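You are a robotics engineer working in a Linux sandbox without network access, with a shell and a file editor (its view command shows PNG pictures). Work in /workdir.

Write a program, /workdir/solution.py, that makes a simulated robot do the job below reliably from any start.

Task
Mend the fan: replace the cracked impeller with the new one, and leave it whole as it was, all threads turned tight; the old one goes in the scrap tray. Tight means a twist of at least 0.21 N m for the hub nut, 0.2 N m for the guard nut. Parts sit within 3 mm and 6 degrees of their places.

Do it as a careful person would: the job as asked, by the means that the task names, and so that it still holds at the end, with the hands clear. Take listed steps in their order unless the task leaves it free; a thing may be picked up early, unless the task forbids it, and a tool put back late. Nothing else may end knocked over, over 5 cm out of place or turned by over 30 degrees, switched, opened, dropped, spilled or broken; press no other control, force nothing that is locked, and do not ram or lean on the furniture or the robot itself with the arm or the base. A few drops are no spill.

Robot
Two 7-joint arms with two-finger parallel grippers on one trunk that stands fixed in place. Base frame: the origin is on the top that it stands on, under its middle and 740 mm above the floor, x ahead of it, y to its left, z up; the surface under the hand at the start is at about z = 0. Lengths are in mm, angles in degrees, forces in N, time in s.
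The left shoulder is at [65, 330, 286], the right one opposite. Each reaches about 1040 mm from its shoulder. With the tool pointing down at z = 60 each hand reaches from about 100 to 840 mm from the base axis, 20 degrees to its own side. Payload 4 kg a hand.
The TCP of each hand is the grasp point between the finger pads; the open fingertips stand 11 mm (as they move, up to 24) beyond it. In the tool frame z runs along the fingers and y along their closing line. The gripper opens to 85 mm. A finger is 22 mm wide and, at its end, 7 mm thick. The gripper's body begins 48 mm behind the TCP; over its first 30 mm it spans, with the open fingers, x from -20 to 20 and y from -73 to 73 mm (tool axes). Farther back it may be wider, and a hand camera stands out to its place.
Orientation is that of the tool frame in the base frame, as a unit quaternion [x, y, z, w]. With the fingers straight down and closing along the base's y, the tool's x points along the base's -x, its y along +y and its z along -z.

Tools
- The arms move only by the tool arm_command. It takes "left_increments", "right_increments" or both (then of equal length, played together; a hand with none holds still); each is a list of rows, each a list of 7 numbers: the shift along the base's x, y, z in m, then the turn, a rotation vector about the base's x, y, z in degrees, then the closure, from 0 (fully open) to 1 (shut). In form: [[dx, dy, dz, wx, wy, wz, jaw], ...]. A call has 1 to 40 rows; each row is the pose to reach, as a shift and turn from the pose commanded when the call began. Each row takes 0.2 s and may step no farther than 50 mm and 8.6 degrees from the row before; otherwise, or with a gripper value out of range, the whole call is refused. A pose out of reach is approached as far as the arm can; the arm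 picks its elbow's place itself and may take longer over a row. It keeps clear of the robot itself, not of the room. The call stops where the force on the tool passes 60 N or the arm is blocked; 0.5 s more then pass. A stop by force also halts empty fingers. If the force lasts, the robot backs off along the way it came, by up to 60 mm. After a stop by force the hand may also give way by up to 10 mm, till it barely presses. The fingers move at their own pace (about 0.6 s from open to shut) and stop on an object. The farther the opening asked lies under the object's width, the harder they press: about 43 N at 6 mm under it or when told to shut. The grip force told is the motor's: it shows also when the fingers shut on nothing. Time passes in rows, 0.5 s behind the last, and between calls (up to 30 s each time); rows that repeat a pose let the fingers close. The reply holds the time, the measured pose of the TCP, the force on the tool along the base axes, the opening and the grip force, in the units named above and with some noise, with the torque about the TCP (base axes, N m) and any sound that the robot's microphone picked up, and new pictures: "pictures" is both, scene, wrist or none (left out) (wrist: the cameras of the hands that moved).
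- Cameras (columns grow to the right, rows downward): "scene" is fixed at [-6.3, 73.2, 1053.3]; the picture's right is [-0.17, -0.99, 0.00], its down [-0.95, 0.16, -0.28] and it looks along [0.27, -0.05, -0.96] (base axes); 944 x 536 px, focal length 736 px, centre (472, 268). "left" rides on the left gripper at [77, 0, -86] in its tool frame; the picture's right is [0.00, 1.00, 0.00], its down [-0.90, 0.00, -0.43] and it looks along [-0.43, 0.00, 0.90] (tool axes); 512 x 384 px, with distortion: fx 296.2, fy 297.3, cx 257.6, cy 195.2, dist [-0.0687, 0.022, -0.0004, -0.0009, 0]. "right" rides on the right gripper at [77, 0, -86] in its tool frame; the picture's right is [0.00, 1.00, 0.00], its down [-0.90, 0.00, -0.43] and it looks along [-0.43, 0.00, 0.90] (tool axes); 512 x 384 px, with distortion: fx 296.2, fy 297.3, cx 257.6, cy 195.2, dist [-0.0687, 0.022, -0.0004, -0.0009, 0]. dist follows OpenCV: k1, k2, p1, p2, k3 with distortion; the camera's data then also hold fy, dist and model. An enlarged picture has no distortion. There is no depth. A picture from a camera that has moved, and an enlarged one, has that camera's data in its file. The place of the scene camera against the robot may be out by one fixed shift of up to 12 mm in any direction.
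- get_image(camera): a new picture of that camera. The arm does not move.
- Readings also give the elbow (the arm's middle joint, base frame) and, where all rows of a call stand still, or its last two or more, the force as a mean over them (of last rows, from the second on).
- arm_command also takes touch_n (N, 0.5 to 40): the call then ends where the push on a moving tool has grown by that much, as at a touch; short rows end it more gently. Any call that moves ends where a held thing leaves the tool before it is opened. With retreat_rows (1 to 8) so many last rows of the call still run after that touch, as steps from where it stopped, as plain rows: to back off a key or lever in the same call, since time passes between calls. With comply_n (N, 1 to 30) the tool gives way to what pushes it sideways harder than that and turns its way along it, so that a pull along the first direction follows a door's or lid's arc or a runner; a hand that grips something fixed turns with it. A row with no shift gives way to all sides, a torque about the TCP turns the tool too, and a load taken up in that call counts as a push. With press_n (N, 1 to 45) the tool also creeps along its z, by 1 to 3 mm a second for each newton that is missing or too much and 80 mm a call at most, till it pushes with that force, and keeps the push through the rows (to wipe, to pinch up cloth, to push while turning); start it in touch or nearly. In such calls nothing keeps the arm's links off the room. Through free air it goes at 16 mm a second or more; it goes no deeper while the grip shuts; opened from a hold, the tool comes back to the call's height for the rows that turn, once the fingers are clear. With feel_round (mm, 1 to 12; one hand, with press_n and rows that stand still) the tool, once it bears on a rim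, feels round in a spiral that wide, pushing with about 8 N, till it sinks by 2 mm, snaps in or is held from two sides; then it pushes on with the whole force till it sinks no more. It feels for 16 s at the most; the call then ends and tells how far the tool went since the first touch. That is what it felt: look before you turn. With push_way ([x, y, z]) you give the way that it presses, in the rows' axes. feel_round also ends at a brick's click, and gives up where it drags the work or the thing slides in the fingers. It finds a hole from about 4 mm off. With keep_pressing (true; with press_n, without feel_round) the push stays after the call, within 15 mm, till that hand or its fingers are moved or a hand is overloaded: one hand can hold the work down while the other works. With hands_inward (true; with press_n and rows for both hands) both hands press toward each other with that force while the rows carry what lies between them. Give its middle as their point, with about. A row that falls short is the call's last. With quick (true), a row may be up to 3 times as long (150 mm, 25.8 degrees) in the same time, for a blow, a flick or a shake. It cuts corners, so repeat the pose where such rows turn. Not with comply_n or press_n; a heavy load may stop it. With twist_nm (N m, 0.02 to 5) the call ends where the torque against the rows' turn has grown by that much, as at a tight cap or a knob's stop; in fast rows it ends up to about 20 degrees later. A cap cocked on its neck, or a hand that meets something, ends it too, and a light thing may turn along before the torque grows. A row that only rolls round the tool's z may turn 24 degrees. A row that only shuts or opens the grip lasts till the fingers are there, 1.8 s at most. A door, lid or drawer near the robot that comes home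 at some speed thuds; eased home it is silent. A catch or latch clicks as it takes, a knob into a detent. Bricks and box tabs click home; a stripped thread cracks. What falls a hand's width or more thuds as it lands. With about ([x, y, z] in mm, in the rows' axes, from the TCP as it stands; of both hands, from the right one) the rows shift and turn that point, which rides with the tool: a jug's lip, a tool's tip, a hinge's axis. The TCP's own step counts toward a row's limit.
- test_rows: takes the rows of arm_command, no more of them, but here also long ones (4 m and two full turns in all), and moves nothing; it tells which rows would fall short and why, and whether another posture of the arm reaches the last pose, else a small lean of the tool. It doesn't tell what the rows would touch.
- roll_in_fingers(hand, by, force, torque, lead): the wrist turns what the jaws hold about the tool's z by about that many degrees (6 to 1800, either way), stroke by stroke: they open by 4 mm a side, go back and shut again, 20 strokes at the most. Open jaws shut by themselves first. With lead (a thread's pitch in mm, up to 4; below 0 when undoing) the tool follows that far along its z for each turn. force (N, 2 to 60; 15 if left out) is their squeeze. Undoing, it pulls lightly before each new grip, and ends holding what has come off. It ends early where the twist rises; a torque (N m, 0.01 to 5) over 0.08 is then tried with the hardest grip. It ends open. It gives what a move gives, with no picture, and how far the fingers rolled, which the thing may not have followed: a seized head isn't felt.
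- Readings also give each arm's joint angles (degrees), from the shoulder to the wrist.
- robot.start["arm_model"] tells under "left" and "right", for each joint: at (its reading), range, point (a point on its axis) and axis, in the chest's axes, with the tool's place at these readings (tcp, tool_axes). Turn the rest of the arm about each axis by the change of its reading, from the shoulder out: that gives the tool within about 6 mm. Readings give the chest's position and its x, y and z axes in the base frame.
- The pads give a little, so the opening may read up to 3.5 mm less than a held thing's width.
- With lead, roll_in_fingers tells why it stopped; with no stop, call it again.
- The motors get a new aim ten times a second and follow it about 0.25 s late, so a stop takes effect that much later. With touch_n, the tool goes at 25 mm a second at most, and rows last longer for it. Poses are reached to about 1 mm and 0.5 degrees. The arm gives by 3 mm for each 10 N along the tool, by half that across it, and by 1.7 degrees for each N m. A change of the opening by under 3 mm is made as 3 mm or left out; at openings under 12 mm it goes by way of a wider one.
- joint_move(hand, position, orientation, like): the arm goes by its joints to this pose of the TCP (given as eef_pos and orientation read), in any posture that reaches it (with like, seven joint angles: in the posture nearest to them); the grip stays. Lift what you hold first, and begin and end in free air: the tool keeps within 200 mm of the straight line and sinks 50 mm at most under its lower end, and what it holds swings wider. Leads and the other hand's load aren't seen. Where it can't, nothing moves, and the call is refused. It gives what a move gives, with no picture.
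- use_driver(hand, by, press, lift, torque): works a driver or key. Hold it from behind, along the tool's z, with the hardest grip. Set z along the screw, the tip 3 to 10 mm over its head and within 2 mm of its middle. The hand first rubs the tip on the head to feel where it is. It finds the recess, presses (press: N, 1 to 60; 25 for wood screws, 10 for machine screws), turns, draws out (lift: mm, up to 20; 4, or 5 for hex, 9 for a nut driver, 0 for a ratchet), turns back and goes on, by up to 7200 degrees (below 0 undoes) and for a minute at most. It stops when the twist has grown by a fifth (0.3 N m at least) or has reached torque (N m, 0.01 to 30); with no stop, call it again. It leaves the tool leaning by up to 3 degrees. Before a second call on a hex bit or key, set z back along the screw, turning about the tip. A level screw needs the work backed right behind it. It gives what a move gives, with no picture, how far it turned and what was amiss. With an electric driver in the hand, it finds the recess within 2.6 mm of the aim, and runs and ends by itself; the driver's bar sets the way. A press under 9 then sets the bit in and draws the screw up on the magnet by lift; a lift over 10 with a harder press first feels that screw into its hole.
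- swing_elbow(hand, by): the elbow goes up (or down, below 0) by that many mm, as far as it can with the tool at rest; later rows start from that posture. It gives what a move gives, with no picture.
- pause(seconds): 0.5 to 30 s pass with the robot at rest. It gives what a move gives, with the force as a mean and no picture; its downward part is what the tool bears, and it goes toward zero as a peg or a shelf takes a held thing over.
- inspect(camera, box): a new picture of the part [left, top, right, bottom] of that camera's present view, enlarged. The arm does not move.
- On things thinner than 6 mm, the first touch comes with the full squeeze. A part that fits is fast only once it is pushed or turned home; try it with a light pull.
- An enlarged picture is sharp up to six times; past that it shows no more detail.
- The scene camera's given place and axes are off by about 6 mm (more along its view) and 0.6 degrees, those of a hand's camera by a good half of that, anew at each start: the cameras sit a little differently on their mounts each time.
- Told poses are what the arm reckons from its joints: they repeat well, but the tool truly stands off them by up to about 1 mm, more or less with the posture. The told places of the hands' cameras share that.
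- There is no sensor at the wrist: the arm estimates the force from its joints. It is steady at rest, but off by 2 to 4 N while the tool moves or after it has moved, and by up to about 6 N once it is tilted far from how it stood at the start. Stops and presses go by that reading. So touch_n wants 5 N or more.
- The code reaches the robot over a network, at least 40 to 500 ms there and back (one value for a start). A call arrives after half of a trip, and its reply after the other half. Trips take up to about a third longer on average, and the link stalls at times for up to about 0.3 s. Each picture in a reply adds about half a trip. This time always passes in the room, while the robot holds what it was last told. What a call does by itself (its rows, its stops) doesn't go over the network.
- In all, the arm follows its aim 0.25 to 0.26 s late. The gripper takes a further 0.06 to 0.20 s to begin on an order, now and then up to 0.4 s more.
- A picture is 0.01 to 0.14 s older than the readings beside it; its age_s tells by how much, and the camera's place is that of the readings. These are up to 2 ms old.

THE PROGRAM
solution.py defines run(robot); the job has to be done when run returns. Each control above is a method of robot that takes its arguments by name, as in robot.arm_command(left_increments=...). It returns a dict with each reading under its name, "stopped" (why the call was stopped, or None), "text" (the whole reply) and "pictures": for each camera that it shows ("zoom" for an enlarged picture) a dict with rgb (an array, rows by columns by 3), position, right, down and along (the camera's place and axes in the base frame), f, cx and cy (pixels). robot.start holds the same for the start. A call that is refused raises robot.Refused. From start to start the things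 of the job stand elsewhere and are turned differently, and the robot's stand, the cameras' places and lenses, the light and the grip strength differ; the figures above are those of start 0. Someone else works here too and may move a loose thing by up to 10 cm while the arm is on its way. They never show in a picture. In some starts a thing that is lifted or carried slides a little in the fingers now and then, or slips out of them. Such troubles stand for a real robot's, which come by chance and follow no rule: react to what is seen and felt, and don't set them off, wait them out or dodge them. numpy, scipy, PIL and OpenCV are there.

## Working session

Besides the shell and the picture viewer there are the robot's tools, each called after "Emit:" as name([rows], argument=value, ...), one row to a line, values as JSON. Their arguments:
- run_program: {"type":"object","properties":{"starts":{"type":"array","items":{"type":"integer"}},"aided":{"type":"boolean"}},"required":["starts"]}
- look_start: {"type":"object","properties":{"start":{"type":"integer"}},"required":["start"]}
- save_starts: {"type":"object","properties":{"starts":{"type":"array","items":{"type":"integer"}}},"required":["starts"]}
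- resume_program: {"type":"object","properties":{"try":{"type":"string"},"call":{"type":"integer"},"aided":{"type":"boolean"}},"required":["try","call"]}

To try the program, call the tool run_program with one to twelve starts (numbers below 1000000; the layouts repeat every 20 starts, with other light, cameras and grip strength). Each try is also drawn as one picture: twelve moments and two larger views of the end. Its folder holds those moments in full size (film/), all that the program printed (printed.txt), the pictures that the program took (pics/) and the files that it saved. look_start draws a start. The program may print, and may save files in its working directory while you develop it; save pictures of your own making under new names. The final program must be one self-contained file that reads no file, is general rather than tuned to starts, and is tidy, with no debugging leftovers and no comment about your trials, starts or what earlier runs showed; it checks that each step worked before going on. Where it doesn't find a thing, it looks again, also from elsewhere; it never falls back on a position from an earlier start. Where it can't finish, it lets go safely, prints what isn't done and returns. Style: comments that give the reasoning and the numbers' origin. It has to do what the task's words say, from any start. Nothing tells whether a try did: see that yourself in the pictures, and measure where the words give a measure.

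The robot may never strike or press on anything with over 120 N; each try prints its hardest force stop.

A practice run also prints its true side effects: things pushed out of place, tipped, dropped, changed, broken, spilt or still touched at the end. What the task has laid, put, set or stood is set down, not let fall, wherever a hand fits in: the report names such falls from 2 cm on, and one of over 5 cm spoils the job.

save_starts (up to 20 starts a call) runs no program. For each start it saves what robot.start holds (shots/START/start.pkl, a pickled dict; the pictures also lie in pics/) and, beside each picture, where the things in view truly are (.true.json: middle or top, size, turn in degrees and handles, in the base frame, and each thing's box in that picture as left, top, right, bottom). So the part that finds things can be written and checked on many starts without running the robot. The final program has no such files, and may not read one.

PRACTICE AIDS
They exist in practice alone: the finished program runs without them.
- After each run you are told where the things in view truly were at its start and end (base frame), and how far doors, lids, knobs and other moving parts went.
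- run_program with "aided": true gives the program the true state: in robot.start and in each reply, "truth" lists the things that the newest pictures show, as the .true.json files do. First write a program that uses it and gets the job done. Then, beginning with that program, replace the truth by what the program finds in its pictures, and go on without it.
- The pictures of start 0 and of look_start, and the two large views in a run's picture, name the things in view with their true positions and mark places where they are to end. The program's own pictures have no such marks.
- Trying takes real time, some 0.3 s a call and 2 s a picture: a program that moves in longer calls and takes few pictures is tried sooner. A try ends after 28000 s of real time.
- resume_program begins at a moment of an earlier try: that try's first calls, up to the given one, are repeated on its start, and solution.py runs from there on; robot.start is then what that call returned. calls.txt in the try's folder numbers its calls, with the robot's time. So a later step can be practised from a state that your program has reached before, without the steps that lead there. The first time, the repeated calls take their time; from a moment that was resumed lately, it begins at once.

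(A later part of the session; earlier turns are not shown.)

Emit:
run_program(starts=[0,2,3,9,11,15,17,18], aided=true)

```text
start 0: the program ran to its end; ended at 2245 s after 1738 calls; force stops 0; side effects: none; picture: runs/013_start0/film.png
truly, at the start (base frame, mm): new impeller middle [210.0, -241.0, 14.0], turned 176.0 degrees; clamp collar middle [325.0, 80.0, 67.0], turned -90.0 degrees; fan guard middle [325.0, 80.0, 111.0], turned -90.0 degrees; hub nut middle [325.0, 80.0, 79.0], turned -90.0 degrees; guard nut middle [325.0, 180.0, 113.0], turned -90.0 degrees; guard nut middle [325.0, -20.0, 113.0], turned -90.0 degrees; cracked impeller middle [325.0, 78.0, 48.0], turned -90.0 degrees; fan scrap top [275.0, 341.0, 4.0], turned -101.0 degrees; freezer fan leaflet middle [583.0, 31.0, 133.0], turned -90.0 degrees; scrap tray middle [275.0, 341.0, 14.0], turned -101.0 degrees; round punch middle [414.0, 533.0, 21.0], turned -90.0 degrees; round mould middle [330.0, 518.0, 10.0], turned -78.0 degrees; square punch middle [476.0, 533.0, 21.0], turned -90.0 degrees; square mould middle [249.0, 518.0, 10.0], turned -78.0 degrees
truly, at the end (base frame, mm): new impeller middle [323.0, 80.0, 48.0], turned -162.0 degrees; clamp collar middle [325.0, 81.0, 67.0], turned -90.0 degrees; fan guard middle [325.0, 80.0, 111.0], turned -90.0 degrees; hub nut middle [325.0, 80.0, 80.0], turned -136.0 degrees; guard nut middle [325.0, 180.0, 113.0], turned -102.0 degrees; guard nut middle [325.0, -20.0, 113.0], turned -168.0 degrees; cracked impeller middle [274.0, 343.0, 18.0], turned -75.0 degrees; fan scrap top [275.0, 341.0, 4.0], turned -101.0 degrees; freezer fan leaflet middle [583.0, 31.0, 133.0], turned -90.0 degrees; round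 mould middle [249.0, 595.0, 10.0], turned -99.0 degrees; square mould middle [249.0, 673.0, 10.0], turned -84.0 degrees
The guard nut's twist stays under 0.2 N m by the readings.

start 2: the program ran to its end; ended at 2032 s after 1402 calls; force stops 0; side effects: none; picture: runs/013_start2/film.png
truly, at the start (base frame, mm): new impeller middle [301.0, -285.0, 14.0], turned -35.0 degrees; clamp collar middle [325.0, -20.0, 67.0], turned -90.0 degrees; fan guard middle [325.0, -20.0, 111.0], turned -90.0 degrees; hub nut middle [325.0, -20.0, 79.0], turned -90.0 degrees; guard nut middle [325.0, 80.0, 113.0], turned -90.0 degrees; guard nut middle [325.0, -120.0, 113.0], turned -90.0 degrees; cracked impeller middle [325.0, -22.0, 48.0], turned -90.0 degrees; freezer fan leaflet middle [614.0, -32.0, 133.0], turned -86.0 degrees; scrap tray middle [272.0, 234.0, 14.0], turned -65.0 degrees; round punch middle [414.0, 433.0, 21.0], turned -90.0 degrees; square punch middle [476.0, 433.0, 21.0], turned -90.0 degrees; round mould middle [330.0, 418.0, 10.0], turned -78.0 degrees
truly, at the end (base frame, mm): new impeller middle [328.0, -20.0, 48.0], turned -18.0 degrees; clamp collar middle [325.0, -20.0, 67.0], turned -85.0 degrees; fan guard middle [325.0, -20.0, 111.0], turned -90.0 degrees; hub nut middle [325.0, -20.0, 80.0], turned -143.0 degrees; guard nut middle [325.0, 80.0, 113.0], turned -171.0 degrees; guard nut middle [325.0, -120.0, 113.0], turned -172.0 degrees; cracked impeller middle [275.0, 233.0, 18.0], turned -69.0 degrees; freezer fan leaflet middle [614.0, -32.0, 133.0], turned -86.0 degrees

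start 3: the program ran to its end; ended at 2628 s after 1882 calls; force stops 0; side effects: none; picture: runs/013_start3/film.png
truly, at the start (base frame, mm): new impeller middle [315.0, -259.0, 14.0], turned 149.0 degrees; clamp collar middle [325.0, -20.0, 67.0], turned -90.0 degrees; fan guard middle [325.0, -20.0, 111.0], turned -90.0 degrees; hub nut middle [325.0, -20.0, 79.0], turned -90.0 degrees; guard nut middle [325.0, 80.0, 113.0], turned -90.0 degrees; guard nut middle [325.0, -120.0, 113.0], turned -90.0 degrees; cracked impeller middle [325.0, -22.0, 48.0], turned -90.0 degrees; fan scrap top [228.0, 241.0, 4.0], turned -97.0 degrees; freezer fan leaflet middle [567.0, -103.0, 133.0], turned -89.0 degrees; scrap tray middle [228.0, 241.0, 14.0], turned -97.0 degrees; round punch middle [414.0, 433.0, 21.0], turned -90.0 degrees; square punch middle [476.0, 433.0, 21.0], turned -90.0 degrees; round mould middle [330.0, 418.0, 10.0], turned -78.0 degrees
truly, at the end (base frame, mm): new impeller middle [323.0, -21.0, 48.0], turned -162.0 degrees; clamp collar middle [325.0, -20.0, 67.0], turned -28.0 degrees; fan guard middle [324.0, -20.0, 111.0], turned -90.0 degrees; hub nut middle [325.0, -20.0, 80.0], turned -145.0 degrees; guard nut middle [325.0, 80.0, 113.0], turned -167.0 degrees; guard nut middle [325.0, -120.0, 113.0], turned -177.0 degrees; cracked impeller middle [227.0, 240.0, 18.0], turned -65.0 degrees; fan scrap top [228.0, 241.0, 4.0], turned -97.0 degrees; freezer fan leaflet middle [567.0, -103.0, 133.0], turned -89.0 degrees; thumb nut middle [245.0, 668.0, 8.0], turned -90.0 degrees; square mould middle [250.0, 573.0, 10.0], turned -84.0 degrees
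The guard nut's twist stays under 0.2 N m by the readings.

start 9: the program ran to its end; ended at 1519 s after 1087 calls; force stops 0; side effects: none; picture: runs/013_start9/film.png
truly, at the start (base frame, mm): new impeller middle [159.0, -589.0, 14.0], turned -45.0 degrees; clamp collar middle [325.0, -320.0, 67.0], turned -90.0 degrees; fan guard middle [325.0, -320.0, 111.0], turned -90.0 degrees; hub nut middle [325.0, -320.0, 79.0], turned -90.0 degrees; guard nut middle [325.0, -220.0, 113.0], turned -90.0 degrees; guard nut middle [325.0, -420.0, 113.0], turned -90.0 degrees; cracked impeller middle [325.0, -322.0, 48.0], turned -90.0 degrees; fan scrap top [443.0, -46.0, 4.0], turned -94.0 degrees; freezer fan leaflet middle [585.0, -425.0, 133.0], turned -90.0 degrees; scrap tray middle [443.0, -46.0, 14.0], turned -94.0 degrees; square punch middle [476.0, 133.0, 21.0], turned -90.0 degrees; round punch middle [414.0, 133.0, 21.0], turned -90.0 degrees; round punch middle [476.0, 195.0, 21.0], turned -90.0 degrees; square punch middle [414.0, 195.0, 21.0], turned -90.0 degrees; round mould middle [330.0, 118.0, 10.0], turned -78.0 degrees
truly, at the end (base frame, mm): new impeller middle [327.0, -319.0, 48.0], turned 54.0 degrees; clamp collar middle [325.0, -319.0, 67.0], turned -80.0 degrees; fan guard middle [324.0, -321.0, 111.0], turned -90.0 degrees; hub nut middle [325.0, -320.0, 80.0], turned -131.0 degrees; guard nut middle [325.0, -220.0, 113.0], turned -176.0 degrees; guard nut middle [325.0, -420.0, 113.0], turned -165.0 degrees; cracked impeller middle [444.0, -46.0, 18.0], turned -55.0 degrees; fan scrap top [443.0, -46.0, 4.0], turned -94.0 degrees; freezer fan leaflet middle [585.0, -425.0, 133.0], turned -90.0 degrees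; coil spring middle [245.0, 630.0, 25.0], turned -90.0 degrees; coil spring middle [245.0, 568.0, 25.0], turned -90.0 degrees

start 11: the program ran to its end; ended at 2538 s after 1703 calls; force stops 0; side effects: none; picture: runs/013_start11/film.png
truly, at the start (base frame, mm): new impeller middle [290.0, -351.0, 14.0], turned 91.0 degrees; clamp collar middle [275.0, -70.0, 67.0], turned -90.0 degrees; fan guard middle [275.0, -70.0, 111.0], turned -90.0 degrees; hub nut middle [275.0, -70.0, 79.0], turned -90.0 degrees; guard nut middle [275.0, 30.0, 113.0], turned -90.0 degrees; guard nut middle [275.0, -170.0, 113.0], turned -90.0 degrees; cracked impeller middle [275.0, -72.0, 48.0], turned -90.0 degrees; fan scrap top [336.0, 218.0, 4.0], turned -93.0 degrees; freezer fan leaflet middle [573.0, -69.0, 133.0], turned -90.0 degrees; scrap tray middle [336.0, 218.0, 14.0], turned -93.0 degrees; round punch middle [364.0, 383.0, 21.0], turned -90.0 degrees; square punch middle [426.0, 383.0, 21.0], turned -90.0 degrees; round mould middle [280.0, 368.0, 10.0], turned -78.0 degrees
truly, at the end (base frame, mm): new impeller middle [274.0, -67.0, 48.0], turned 121.0 degrees; clamp collar middle [275.0, -69.0, 67.0], turned -93.0 degrees; fan guard middle [275.0, -70.0, 111.0], turned -90.0 degrees; hub nut middle [275.0, -70.0, 80.0], turned -142.0 degrees; guard nut middle [275.0, 30.0, 113.0], turned -170.0 degrees; guard nut middle [275.0, -170.0, 113.0], turned 180.0 degrees; cracked impeller middle [335.0, 216.0, 18.0], turned -100.0 degrees; fan scrap top [336.0, 218.0, 4.0], turned -93.0 degrees; freezer fan leaflet middle [573.0, -69.0, 133.0], turned -90.0 degrees

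start 15: the program ran to its end; ended at 2542 s after 1736 calls; force stops 0; side effects: none; picture: runs/013_start15/film.png
truly, at the start (base frame, mm): new impeller middle [302.0, -253.0, 14.0], turned 86.0 degrees; clamp collar middle [325.0, -20.0, 67.0], turned -90.0 degrees; fan guard middle [325.0, -20.0, 111.0], turned -90.0 degrees; hub nut middle [325.0, -20.0, 79.0], turned -90.0 degrees; guard nut middle [325.0, 80.0, 113.0], turned -90.0 degrees; guard nut middle [325.0, -120.0, 113.0], turned -90.0 degrees; cracked impeller middle [325.0, -22.0, 48.0], turned -90.0 degrees; fan scrap top [367.0, 221.0, 4.0], turned -94.0 degrees; freezer fan leaflet middle [613.0, -53.0, 133.0], turned -93.0 degrees; scrap tray middle [367.0, 221.0, 14.0], turned -94.0 degrees
truly, at the end (base frame, mm): new impeller middle [324.0, -18.0, 48.0], turned 126.0 degrees; clamp collar middle [325.0, -20.0, 67.0], turned -89.0 degrees; fan guard middle [324.0, -20.0, 111.0], turned -90.0 degrees; hub nut middle [325.0, -20.0, 80.0], turned -144.0 degrees; guard nut middle [325.0, 80.0, 113.0], turned -179.0 degrees; guard nut middle [325.0, -120.0, 113.0], turned -177.0 degrees; cracked impeller middle [367.0, 218.0, 18.0], turned -78.0 degrees; fan scrap top [367.0, 221.0, 4.0], turned -94.0 degrees; freezer fan leaflet middle [613.0, -53.0, 133.0], turned -93.0 degrees; thumb nut middle [245.0, 668.0, 8.0], turned -90.0 degrees; square mould middle [249.0, 573.0, 10.0], turned -84.0 degrees
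The guard nut's twist stays under 0.2 N m by the readings.

start 17: the program ran to its end; ended at 1589 s after 1080 calls; force stops 0; side effects: none; picture: runs/013_start17/film.png
truly, at the start (base frame, mm): new impeller middle [249.0, -334.0, 14.0], turned 119.0 degrees; clamp collar middle [325.0, -70.0, 67.0], turned -90.0 degrees; fan guard middle [325.0, -70.0, 111.0], turned -90.0 degrees; hub nut middle [325.0, -70.0, 79.0], turned -90.0 degrees; guard nut middle [325.0, 30.0, 113.0], turned -90.0 degrees; guard nut middle [325.0, -170.0, 113.0], turned -90.0 degrees; cracked impeller middle [325.0, -72.0, 48.0], turned -90.0 degrees; fan scrap top [347.0, 180.0, 4.0], turned -99.0 degrees; freezer fan leaflet middle [595.0, -45.0, 133.0], turned -88.0 degrees; scrap tray middle [347.0, 180.0, 14.0], turned -99.0 degrees; round punch middle [414.0, 383.0, 21.0], turned -90.0 degrees
truly, at the end (base frame, mm): new impeller middle [324.0, -68.0, 48.0], turned 125.0 degrees; clamp collar middle [325.0, -69.0, 67.0], turned -91.0 degrees; fan guard middle [325.0, -70.0, 111.0], turned -90.0 degrees; hub nut middle [325.0, -70.0, 80.0], turned -152.0 degrees; guard nut middle [325.0, 30.0, 113.0], turned 180.0 degrees; guard nut middle [325.0, -170.0, 113.0], turned -176.0 degrees; cracked impeller middle [347.0, 177.0, 18.0], turned -74.0 degrees; fan scrap top [347.0, 180.0, 4.0], turned -99.0 degrees; freezer fan leaflet middle [595.0, -45.0, 133.0], turned -88.0 degrees; thumb nut middle [245.0, 618.0, 8.0], turned -90.0 degrees

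start 18: the program ran to its end; ended at 2610 s after 1795 calls; force stops 0; side effects: none; picture: runs/013_start18/film.png
truly, at the start (base frame, mm): new impeller middle [327.0, -230.0, 14.0], turned 126.0 degrees; clamp collar middle [325.0, 30.0, 67.0], turned -90.0 degrees; fan guard middle [325.0, 30.0, 111.0], turned -90.0 degrees; hub nut middle [325.0, 30.0, 79.0], turned -90.0 degrees; guard nut middle [325.0, 130.0, 113.0], turned -90.0 degrees; guard nut middle [325.0, -70.0, 113.0], turned -90.0 degrees; cracked impeller middle [325.0, 28.0, 48.0], turned -90.0 degrees; fan scrap top [243.0, 319.0, 4.0], turned -94.0 degrees; freezer fan leaflet middle [591.0, -37.0, 133.0], turned -80.0 degrees; scrap tray middle [243.0, 319.0, 14.0], turned -94.0 degrees; round punch middle [414.0, 483.0, 21.0], turned -90.0 degrees; square punch middle [476.0, 483.0, 21.0], turned -90.0 degrees; round mould middle [330.0, 468.0, 10.0], turned -78.0 degrees
truly, at the end (base frame, mm): new impeller middle [323.0, 30.0, 48.0], turned -163.0 degrees; clamp collar middle [325.0, 30.0, 67.0], turned -85.0 degrees; fan guard middle [325.0, 30.0, 111.0], turned -90.0 degrees; hub nut middle [325.0, 30.0, 80.0], turned -141.0 degrees; guard nut middle [325.0, 130.0, 113.0], turned -179.0 degrees; guard nut middle [325.0, -70.0, 113.0], turned -171.0 degrees; cracked impeller middle [245.0, 318.0, 18.0], turned -89.0 degrees; fan scrap top [243.0, 319.0, 4.0], turned -94.0 degrees; freezer fan leaflet middle [591.0, -37.0, 133.0], turned -80.0 degrees; square mould middle [250.0, 623.0, 10.0], turned -84.0 degrees; round mould middle [250.0, 545.0, 10.0], turned -99.0 degrees; thumb nut middle [245.0, 718.0, 8.0], turned -90.0 degrees
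The guard nut's twist stays under 0.2 N m by the readings.
```

```bash
cd /workdir; cat dev/lg.sh; for s in 0 2 3 9 11 15 17 18; do echo == $s; f=$(find runs/013_start$s -name log.txt); grep -c . $f; grep RAMP $f; grep -i "EXTRA" $f | sed 's/.*EXTRA//' | sort | uniq -c | head -5; done
```

```text
#!/bin/bash
# lg.sh run from to : compact log between call numbers
awk -v a=$2 -v b=$3 '/^#/{n=substr($1,2)+0} n>=a&&n<=b' /workdir/runs/$1/log.txt | sed -E 's#^(\#[0-9]+) ([a-z_<>]+/)*([a-z_]+/[a-z_]+) #\1 \3 #; s/ +/ /g' | cut -c1-${4:-200}
== 0
2247
RAMP before hub nut -90/79/-0.15 -85/79/-0.21 -80/79/-0.14 -75/79/-0.19 -60/80/-0.33 -45/80/-0.21 -30/80/-0.06 -40/80/-0.24 -50/80/-0.09 -60/80/-0.24 -63/80/-0.37 -68/80/-0.39 -73/80/-0.23 -77/79/-0.35 -82/79/-0.32 -87/79/-0.28 -86/79/-0.24 -89/79/-0.02 -92/79/-0.15 -96/79/-0.06
RAMP after hub nut -136/80/-0.08 -136/80/-0.41 -131/80/-0.56 -126/80/-0.34 -110/80/-0.22 -95/80/-0.29 -80/80/-0.00 -90/80/-0.25 -100/80/-0.16 -110/80/-0.04 -115/80/-0.04 -119/80/-0.30 -124/80/-0.33 -128/80/-0.02 -131/80/-0.33 -134/80/-0.09 -136/80/-0.14 -136/80/0.08 -136/80/-0.15 -136/80/-0.29
RAMP after guard nut -168/113/-0.12 -168/113/-0.28 -168/113/-0.58 -168/113/-0.44 -168/113/-0.18 -167/113/-0.71 -167/113/-0.22 -167/113/-0.14 -167/113/-0.36 -167/113/-0.33 -167/113/-0.16 -167/113/-0.16 -167/113/-0.43 -167/113/-0.33 -167/113/0.03 -167/113/-0.01 -168/113/-0.16 -168/113/-0.15 -167/113/-0.54 -167/113/-0.20
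   1279  ['hardest press of base, trunk or arm so far: 54 N', 'stops so far: 2']
      1  ['the right upper arm leant on something, up to 15 N', 'hardest press of base, trunk or arm so far: 54 N', 'stops so far: 2']
      1  ['the right upper arm leant on something, up to 19 N', 'stops so far: 1']
      1  ['the right upper arm leant on something, up to 58 N', 'hardest press of base, trunk or arm so far: 54 N', 'stops so far: 2']
== 2
1950
RAMP before hub nut -89/79/0.24 -84/79/0.03 -78/79/0.06 -73/80/0.05 -58/80/-0.06 -42/80/0.06 -27/80/-0.07 -37/80/-0.16 -47/80/0.11 -57/80/0.11 -62/80/0.03 -67/80/0.05 -72/80/0.07 -76/79/0.11 -82/79/0.19 -86/79/0.20 -90/79/-0.04 -94/79/0.20 -97/79/0.22 -100/79/0.40
RAMP after hub nut -144/80/0.15 -144/80/-0.22 -139/80/-0.04 -134/80/-0.19 -118/80/-0.03 -103/80/-0.06 -88/80/-0.04 -98/80/-0.17 -108/80/-0.08 -118/80/-0.04 -122/80/-0.05 -127/80/-0.08 -131/80/-0.02 -135/80/0.10 -138/80/0.03 -141/80/0.19 -143/80/-0.06 -143/80/0.13 -143/80/-0.17 -143/80/-0.10
RAMP after guard nut -174/113/-0.08 -174/113/-0.15 -174/113/0.14 -174/113/-0.27 -161/113/-0.36 -146/113/-0.20 -131/113/-0.01 -139/113/0.00 -148/113/-0.13 -157/113/0.08 -161/113/0.08 -165/113/0.02 -168/113/0.19 -171/113/0.11 -171/113/0.05 -171/113/0.07 -171/113/-0.11 -171/113/-0.21 -171/113/0.12 -171/113/0.41
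== 3
2566
RAMP before hub nut -89/79/-0.12 -85/79/-0.03 -79/79/0.12 -74/80/0.09 -59/80/0.01 -43/80/0.07 -28/80/-0.03 -38/80/-0.05 -48/80/-0.01 -58/80/0.03 -63/80/0.03 -68/80/0.02 -73/80/0.11 -78/79/0.10 -82/79/0.18 -87/79/-0.01 -91/79/0.18 -95/79/0.18 -98/79/0.23 -101/79/0.31
RAMP after hub nut -146/80/0.10 -145/80/-0.12 -140/80/-0.03 -133/80/-0.02 -118/80/-0.01 -103/80/-0.06 -87/80/0.07 -97/80/-0.00 -107/80/-0.01 -117/80/0.03 -122/80/0.11 -127/80/0.12 -131/80/0.26 -136/80/0.02 -139/80/0.04 -142/80/0.17 -145/80/0.21 -145/80/0.21 -145/80/0.07 -145/80/0.07
RAMP after guard nut -178/113/0.21 -178/113/0.15 -178/113/0.07 -178/113/-0.24 -178/113/0.20 -177/113/-0.00 -177/113/0.40 -177/113/0.11 -177/113/0.09 -177/113/0.22 -177/113/0.21 -177/113/-0.10 -177/113/-0.08 -177/113/0.12 -177/113/0.34 -177/113/0.26 -177/113/0.24 -177/113/0.01 -177/113/-0.28 -177/113/-0.12
== 9
1589
RAMP before hub nut -90/79/-0.08 -86/79/0.01 -80/79/-0.07 -76/79/-0.01 -61/80/0.14 -46/80/0.07 -31/80/0.09 -40/80/0.01 -51/80/-0.07 -60/80/0.01 -62/80/0.14 -64/80/0.05 -66/80/0.05 -72/80/-0.06 -76/79/-0.04 -81/79/0.01 -85/79/0.03 -85/79/0.09 -89/79/-0.02 -92/79/0.19
RAMP after hub nut -132/80/-0.04 -132/80/-0.36 -127/80/-0.35 -121/80/-0.01 -106/80/0.11 -91/80/-0.08 -75/80/-0.22 -85/80/-0.08 -95/80/0.03 -104/80/-0.14 -110/80/-0.11 -114/80/-0.08 -119/80/-0.09 -122/80/0.09 -126/80/0.23 -129/80/0.32 -131/80/0.13 -131/80/0.26 -131/80/-0.11 -131/80/-0.12
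RAMP after guard nut -162/113/-0.04 -160/113/-0.12 -159/113/0.01 -159/113/0.01 -157/113/-0.12 -142/113/-0.17 -127/113/-0.01 -135/113/-0.04 -143/113/0.00 -152/113/-0.02 -155/113/0.15 -158/113/0.06 -159/113/0.04 -159/113/0.14 -160/113/-0.14 -159/113/-0.38 -159/113/0.03 -160/113/0.21 -162/113/0.16 -163/113/-0.03
== 11
2251
RAMP before hub nut -89/79/-0.04 -83/79/-0.06 -78/79/-0.03 -73/80/-0.04 -58/80/-0.17 -43/80/-0.21 -27/80/-0.14 -36/80/-0.19 -46/80/-0.23 -56/80/-0.07 -61/80/-0.05 -63/80/-0.11 -64/80/0.01 -69/80/-0.01 -74/80/-0.14 -79/79/-0.15 -85/79/-0.05 -90/79/0.13 -95/79/0.07 -100/79/0.34
RAMP after hub nut -143/80/-0.07 -143/80/-0.37 -138/80/-0.43 -132/80/-0.07 -117/80/-0.16 -102/80/-0.05 -87/80/-0.05 -97/80/-0.12 -107/80/-0.12 -116/80/-0.23 -121/80/-0.10 -126/80/-0.05 -128/80/-0.12 -133/80/0.07 -137/80/0.18 -140/80/0.23 -142/80/0.04 -142/80/-0.10 -142/80/0.09 -142/80/-0.27
RAMP after guard nut 180/113/0.10 180/113/0.11 180/113/-0.28 180/113/-0.27 180/113/0.02 -180/113/-0.28 -180/113/-0.17 -180/113/-0.06 -180/113/0.04 -180/113/0.05 -180/113/0.07 -180/113/0.07 -180/113/-0.21 -180/113/-0.22 -180/113/0.10 -180/113/0.12 180/113/0.06 180/113/-0.19 -180/113/-0.20 -180/113/-0.08
== 15
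2235
RAMP before hub nut -89/79/-0.14 -86/79/-0.10 -80/79/0.01 -75/79/-0.08 -57/80/0.01 -42/80/0.05 -27/80/0.02 -36/80/0.04 -47/80/-0.03 -56/80/-0.10 -61/80/-0.00 -66/80/0.03 -71/80/0.10 -76/79/0.06 -81/79/-0.05 -86/79/0.10 -90/79/0.13 -94/79/0.30 -97/79/0.35 -100/79/0.57
RAMP after hub nut -145/80/0.06 -144/80/-0.35 -140/80/-0.19 -134/80/-0.26 -118/80/-0.04 -103/80/-0.01 -87/80/0.02 -97/80/0.09 -107/80/0.05 -117/80/-0.05 -122/80/-0.02 -127/80/0.10 -131/80/-0.03 -135/80/-0.01 -139/80/0.27 -142/80/0.18 -144/80/0.23 -144/80/0.28 -144/80/0.09 -144/80/0.18
RAMP after guard nut -178/113/0.22 -178/113/0.19 -178/113/-0.07 -178/113/-0.29 -177/113/0.15 -177/113/-0.27 -177/113/0.10 -177/113/-0.18 -177/113/0.12 -177/113/0.18 -177/113/0.09 -177/113/-0.11 -177/113/-0.08 -177/113/0.10 -177/113/0.22 -177/113/0.21 -177/113/0.21 -177/113/0.29 -177/113/-0.14 -177/113/-0.08
== 17
1562
RAMP before hub nut -90/79/0.04 -85/79/-0.13 -81/79/-0.14 -75/79/-0.13 -61/80/-0.03 -45/80/-0.20 -30/80/-0.02 -41/80/-0.07 -50/80/-0.07 -60/80/-0.13 -66/80/-0.09 -70/80/-0.12 -75/79/-0.05 -81/79/-0.06 -85/79/-0.07 -90/79/-0.15 -95/79/-0.14 -99/79/0.02 -102/79/0.19 -105/79/0.29
RAMP after hub nut -152/80/-0.29 -150/80/-0.40 -145/80/-0.33 -139/80/-0.14 -123/80/-0.10 -108/80/-0.05 -93/80/-0.13 -103/80/-0.04 -113/80/-0.07 -123/80/-0.19 -127/80/-0.17 -132/80/-0.02 -136/80/0.14 -141/80/0.01 -145/80/0.13 -148/80/-0.08 -150/80/0.44 -150/80/0.02 -151/80/-0.17 -151/80/-0.23
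RAMP after guard nut -173/113/-0.18 -171/113/-0.19 -171/113/-0.22 -170/113/-0.01 -168/113/-0.11 -153/113/-0.17 -137/113/-0.12 -145/113/-0.19 -154/113/-0.14 -162/113/-0.07 -166/113/-0.09 -169/113/-0.09 -170/113/0.14 -171/113/0.06 -171/113/-0.24 -171/113/0.01 -171/113/-0.30 -172/113/-0.03 -173/113/0.05 -173/113/0.05
== 18
2333
RAMP before hub nut -89/79/-0.51 -85/79/-0.00 -80/79/-0.23 -75/79/-0.14 -60/80/-0.20 -45/80/-0.17 -30/80/-0.07 -40/80/-0.32 -50/80/-0.13 -60/80/-0.30 -65/80/-0.29 -66/80/-0.30 -71/80/-0.17 -76/79/-0.20 -80/79/-0.39 -83/79/-0.29 -87/79/-0.36 -91/79/-0.17 -95/79/-0.28 -98/79/0.14
RAMP after hub nut -141/80/-0.28 -141/80/-0.63 -135/80/-0.57 -129/80/-0.43 -113/80/-0.27 -98/80/-0.11 -83/80/-0.18 -93/80/-0.20 -103/80/-0.28 -113/80/-0.34 -118/80/-0.28 -122/80/-0.27 -127/80/-0.18 -131/80/-0.17 -134/80/-0.09 -138/80/0.12 -140/80/-0.04 -140/80/0.05 -140/80/-0.48 -140/80/-0.47
RAMP after guard nut -172/113/-0.32 -172/113/-0.21 -172/113/-0.52 -172/113/-0.48 -171/113/-0.30 -171/113/-0.68 -171/113/-0.30 -171/113/-0.25 -171/113/-0.28 -171/113/-0.21 -171/113/-0.34 -171/113/-0.45 -171/113/-0.40 -171/113/-0.19 -171/113/-0.14 -171/113/-0.16 -171/113/-0.16 -171/113/-0.18 -171/113/-0.48 -171/113/-0.36
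```

```bash
cd /workdir; for s in 0 2 3 9 11 15 17 18; do echo == $s; f=$(find runs/013_start$s -name log.txt); grep -E "^>> (take_off|put_on|scrap|search|lay_aside)|!! (take_off|put_on|scrap)|== is_tight|REFUSED" $f | sed 's/\[, /[/; s/  == is_tight \[\] -> //' | cut -c1-60 | tr '\n' ' '; echo; done
```

```text
== 0
REFUSED joint_move it found no way there; nothing moved >> take_off [guard nut<FITTED [324.6 -20.1 105. ]>] >> lay_aside [] >> take_off [guard nut<FITTED [324.6 179.9 105. ]>] >> lay_aside [] >> take_off [guard<FITTED [324.6  79.9 100. ]>] >> lay_aside [] >> take_off [hub nut<FITTED [324.6  79.9  72. ]>] >> lay_aside []   !! take_off Mishap  >> search [hub nut<ASTRAY [244.8 -99.7  19.6]>] >> take_off [collar<FITTED [324.6  79.9  62. ]>] >> lay_aside [] >> scrap [] >> put_on [new impeller<LAID [ 207.6 -244.1    0. ]>] >> put_on [collar<LAID [ 344.5 -299.9    0. ]>] >> put_on [hub nut<LAID [ 239.1 -102.8    0. ]>] True True >> put_on [guard<LAID [ 485.  -340.7    0. ]>] >> put_on [guard nut<LAID [ 364.9 -220.2    0. ]>] True >> put_on [guard nut<LAID [ 324.5 -140.1    0. ]>] False False False False False False False False True 
== 2
REFUSED joint_move it found no way there; nothing moved >> take_off [guard nut<FITTED [ 324.8 -119.6  105. ]>] >> lay_aside [] >> take_off [guard nut<FITTED [324.5  80.4 105. ]>] >> lay_aside [] >> take_off [guard<FITTED [324.7 -19.6 100. ]>] >> lay_aside [] >> take_off [hub nut<FITTED [324.7 -19.6  72. ]>] >> lay_aside [] >> take_off [collar<FITTED [324.7 -19.6  62. ]>] >> lay_aside [] >> scrap [] >> put_on [new impeller<LAID [ 309.7 -271.6    0. ]>] >> put_on [collar<LAID [ 465.1 -459.7    0. ]>]   !! put_on Mishap  >> search [collar<ASTRAY [ 464.3 -459.4   94.7]>] >> put_on [collar<LAID [ 465.1 -460.5    0. ]>] >> lay_aside []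 >> put_on [collar<LAID [ 364.9 -259.3    0. ]>] >> put_on [hub nut<LAID [ 405.3 -179.2    0. ]>] True True >> put_on [guard<LAID [ 304.1 -481.3    0. ]>] >> put_on [guard nut<LAID [ 525.  -380.2    0. ]>] True >> put_on [guard nut<LAID [ 424.9 -359.9    0. ]>] False False True True 
== 3
REFUSED joint_move it found no way there; nothing moved >> take_off [guard nut<FITTED [ 324.6 -120.6  105. ]>] >> lay_aside [] >> take_off [guard nut<FITTED [325.   79.3 105. ]>] >> lay_aside [] >> take_off [guard<FITTED [324.8 -20.6 100. ]>] >> lay_aside [] >> take_off [hub nut<FITTED [324.8 -20.6  72. ]>] >> lay_aside [] >> take_off [collar<FITTED [324.8 -20.6  62. ]>] >> lay_aside [] >> scrap [] >> put_on [new impeller<LAID [ 318.8 -263.6    0. ]>] >> put_on [collar<LAID [ 305.3 -500.5    0. ]>] >> lay_aside [] >> put_on [collar<LAID [ 344.9 -240.5    0. ]>] >> lay_aside [] >> put_on [collar<LAID [ 343.9 -241.1    0. ]>] >> lay_aside [] >> put_on [collar<LAID [ 345.8 -240.8    0. ]>] >> lay_aside [] >> put_on [collar<LAID [ 346.1 -240.8    0. ]>] >> lay_aside [] >> put_on [collar<LAID [ 344.6 -240.8    0. ]>] >> lay_aside [] >> put_on [collar<LAID [ 344.6 -240.4    0. ]>] >> put_on [hub nut<LAID [ 384.4 -480.5    0. ]>] True True >> put_on [guard<LAID [ 544.7 -481.2    0. ]>] >> put_on [guard nut<LAID [384.7 199.2   0. ]>] >> search [guard nut<ASTRAY [384.5 199.    0. ]>] >> put_on [guard nut<LAID [400.6 262.1   0. ]>] True >> put_on [guard nut<LAID [ 364.7 -401.     0. ]>] False False False False False False False False False 
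== 9
>> take_off [guard nut<FITTED [ 325.  -419.9  105. ]>] >> lay_aside [] >> take_off [guard nut<FITTED [ 325.2 -220.1  105. ]>] >> lay_aside [] >> take_off [guard<FITTED [ 325.1 -320.   100. ]>] >> lay_aside [] >> take_off [hub nut<FITTED [ 325.1 -320.    72. ]>] >> lay_aside [] >> take_off [collar<FITTED [ 325.1 -320.    62. ]>] >> lay_aside [] >> scrap [] >> put_on [new impeller<LAID [ 151.1 -581.     0. ]>] >> search [new impeller<ASTRAY [ 157.4 -587.3    0. ]>] >> put_on [new impeller<LAID [ 142.6 -518.1    0. ]>] >> put_on [collar<LAID [ 364.9 -600.1    0. ]>] >> put_on [hub nut<LAID [185.3 -40.2   0. ]>] True True >> put_on [guard<LAID [ 324.1 -758.6    0. ]>] >> put_on [guard nut<LAID [265.6 -99.5   0. ]>] True >> put_on [guard nut<LAID [ 324.9 -539.8    0. ]>] True True 
== 11
REFUSED joint_move it found no way there; nothing moved >> take_off [guard nut<FITTED [ 275.  -170.2  105. ]>] >> lay_aside [] >> take_off [guard nut<FITTED [275.1  29.8 105. ]>] >> lay_aside [] >> take_off [guard<FITTED [275.1 -70.2 100. ]>] >> lay_aside [] >> take_off [hub nut<FITTED [275.1 -70.2  72. ]>] >> lay_aside [] >> take_off [collar<FITTED [275.1 -70.2  62. ]>] >> lay_aside [] >> scrap [] >> put_on [new impeller<LAID [ 278.1 -352.2    0. ]>] >> search [new impeller<ASTRAY [ 278.1 -352.2    0. ]>] >> take_off [new impeller<FOUND [ 279.8 -265.8   10.3][-0.91 >> search [new impeller<ASTRAY [ 279.8 -265.8   10.3][-0.91  >> put_on [new impeller<LAID [ 234.3 -298.9    0. ]>] >> put_on [collar<LAID [ 75.4 170.    0. ]>] >> put_on [hub nut<LAID [ 354.9 -250.2    0. ]>] True True >> put_on [guard<LAID [ 554.8 -450.2    0. ]>] >> put_on [guard nut<LAID [155.  169.4   0. ]>] True >> put_on [guard nut<LAID [ 395.6 -450.6    0. ]>] False False False False False False True False 
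== 15
REFUSED joint_move it found no way there; nothing moved >> take_off [guard nut<FITTED [ 325.4 -119.4  105. ]>] >> lay_aside [] >> take_off [guard nut<FITTED [325.1  80.9 105. ]>] >> lay_aside [] >> take_off [guard<FITTED [325.3 -19.3 100. ]>] >> lay_aside [] >> take_off [hub nut<FITTED [325.3 -19.3  72. ]>] >> lay_aside [] >> take_off [collar<FITTED [325.3 -19.3  62. ]>] >> lay_aside [] >> scrap [] >> put_on [new impeller<LAID [ 304.3 -256.3    0. ]>] >> put_on [collar<LAID [ 365.2 -379.7    0. ]>] >> put_on [hub nut<LAID [ 405.8 -179.2    0. ]>] True True >> put_on [guard<LAID [ 525.4 -499.2    0. ]>] >> put_on [guard nut<LAID [ 345.7 -439.8    0. ]>] True >> put_on [guard nut<LAID [ 425.8 -359.4    0. ]>] False False False False False False False False False 
== 17
REFUSED joint_move it found no way there; nothing moved >> take_off [guard nut<FITTED [ 325.5 -170.   105. ]>] >> lay_aside [] >> take_off [guard nut<FITTED [325.6  30.2 105. ]>] >> lay_aside [] >> take_off [guard<FITTED [325.5 -69.9 100. ]>] >> lay_aside [] >> take_off [hub nut<FITTED [325.5 -69.9  72. ]>] >> lay_aside [] >> take_off [collar<FITTED [325.5 -69.9  62. ]>] >> lay_aside [] >> scrap [] >> put_on [new impeller<LAID [ 247.5 -339.9    0. ]>] >> put_on [collar<LAID [ 325.8 -470.1    0. ]>] >> put_on [hub nut<LAID [ 385.5 -370.     0. ]>] True True >> put_on [guard<LAID [ 484.8 -469.4    0. ]>] >> put_on [guard nut<LAID [185.7 150.4   0. ]>] True >> put_on [guard nut<LAID [ 386. -290.    0.]>] True True 
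== 18
REFUSED joint_move it found no way there; nothing moved >> take_off [guard nut<FITTED [325.1 -70.  105. ]>] >> lay_aside [] >> take_off [guard nut<FITTED [325.1 130.1 105. ]>] >> lay_aside [] >> take_off [guard<FITTED [325.1  30.1 100. ]>] >> lay_aside [] >> take_off [hub nut<FITTED [325.1  30.1  72. ]>] >> lay_aside [] >> take_off [collar<FITTED [325.1  30.1  62. ]>] >> lay_aside [] >> scrap [] >> put_on [new impeller<LAID [ 349.1 -233.9    0. ]>] >> search [new impeller<ASTRAY [ 349.1 -233.9    0. ]>] >> take_off [new impeller<FOUND [ 325.6 -231.4    0.3][ 0.12 >> lay_aside [] >> put_on [new impeller<LAID [ 344.6 -230.1    0. ]>] >> put_on [collar<LAID [ 325.5 -470.6    0. ]>] >> put_on [hub nut<LAID [ 425.4 -450.5    0. ]>] True True >> put_on [guard<LAID [ 584.4 -429.7    0. ]>] >> put_on [guard nut<LAID [385.4 230.2   0. ]>] True >> put_on [guard nut<LAID [ 405.6 -370.2    0. ]>] False False False False False False False False False 
```

```bash
cd /workdir; f=runs/013_start0/log.txt; grep -n -E "leant" $f | cut -c1-330; grep -n -A1 -E "^>> (put_on|is_tight|screw_on)" $f | grep -E "#" | cut -c1-60 | head -20; sed -i 's/s\/ +\/ \/g/s\/ +\/ \/g; s\/EXTRA \\[.(hardest|stops so).*\/\//' dev/lg.sh; cat dev/lg.sh
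```

```text
567:#376 search/likely_places/look_down/swing t602.8 p[225.1 -124.0 408.8] e[-0.67 23.17 -131.93] F[-0.5 1.7 -0.8] Tz -0.3 w85.1 g0.0 q[65 -24 6 109 6 71 -12] STOP stopped (right hand): the arm was blocked (upper arm on something outside); the commanded pose is now the measured one EXTRA ['the right upper arm leant on something,
568:#377 likely_places/look_down/glide t603.7 p[226.2 -124.2 405.3] e[-0.1 23.13 -130.92] F[-0.8 1.5 0.2] Tz -0.23 w85.1 g0.0 q[66 -24 6 110 7 71 -11] STOP stopped in row 1 (right hand): the arm was blocked (upper arm on something outside); the commanded pose is now the measured one EXTRA ['the right upper arm leant on something
584:#388 search/locate/look_down/swing t632.9 p[216.0 -130.2 409.9] e[-0.15 25.26 -128.01] F[0.2 2.7 -1.4] Tz -0.33 w85.1 g0.1 q[37 -27 -5 111 -7 70 10]  EXTRA ['the right upper arm leant on something, up to 15 N', 'hardest press of base, trunk or arm so far: 54 N', 'stops so far: 2']
892-#557 screw_on/is_tight/regrip/set_opening t891.0 p[324.7
1053-#701 so/is_tight/regrip/set_opening t1022.0 p[324.9 79.
1237-#816 screw_on/is_tight/regrip/set_opening t1205.6 p[324
1386-#918 screw_on/is_tight/regrip/set_opening t1369.9 p[324
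1469-#997 screw_on/is_tight/regrip/set_opening t1459.9 p[324
1555-#1079 screw_on/is_tight/regrip/set_opening t1551.0 p[32
1635-#1155 screw_on/is_tight/regrip/set_opening t1635.5 p[32
1714-#1230 screw_on/is_tight/regrip/set_opening t1721.0 p[32
1798-#1310 screw_on/is_tight/regrip/set_opening t1808.1 p[32
1882-#1390 screw_on/is_tight/regrip/set_opening t1897.2 p[32
1963-#1467 screw_on/is_tight/regrip/set_opening t1983.5 p[32
2167-#1664 so/is_tight/regrip/set_opening t2169.3 p[323.8 -1
#!/bin/bash
# lg.sh run from to : compact log between call numbers
awk -v a=$2 -v b=$3 '/^#/{n=substr($1,2)+0} n>=a&&n<=b' /workdir/runs/$1/log.txt | sed -E 's#^(\#[0-9]+) ([a-z_<>]+/)*([a-z_]+/[a-z_]+) #\1 \3 #; s/ +/ /g; s/EXTRA \[.(hardest|stops so).*//' | cut -c1-${4:-200}
```

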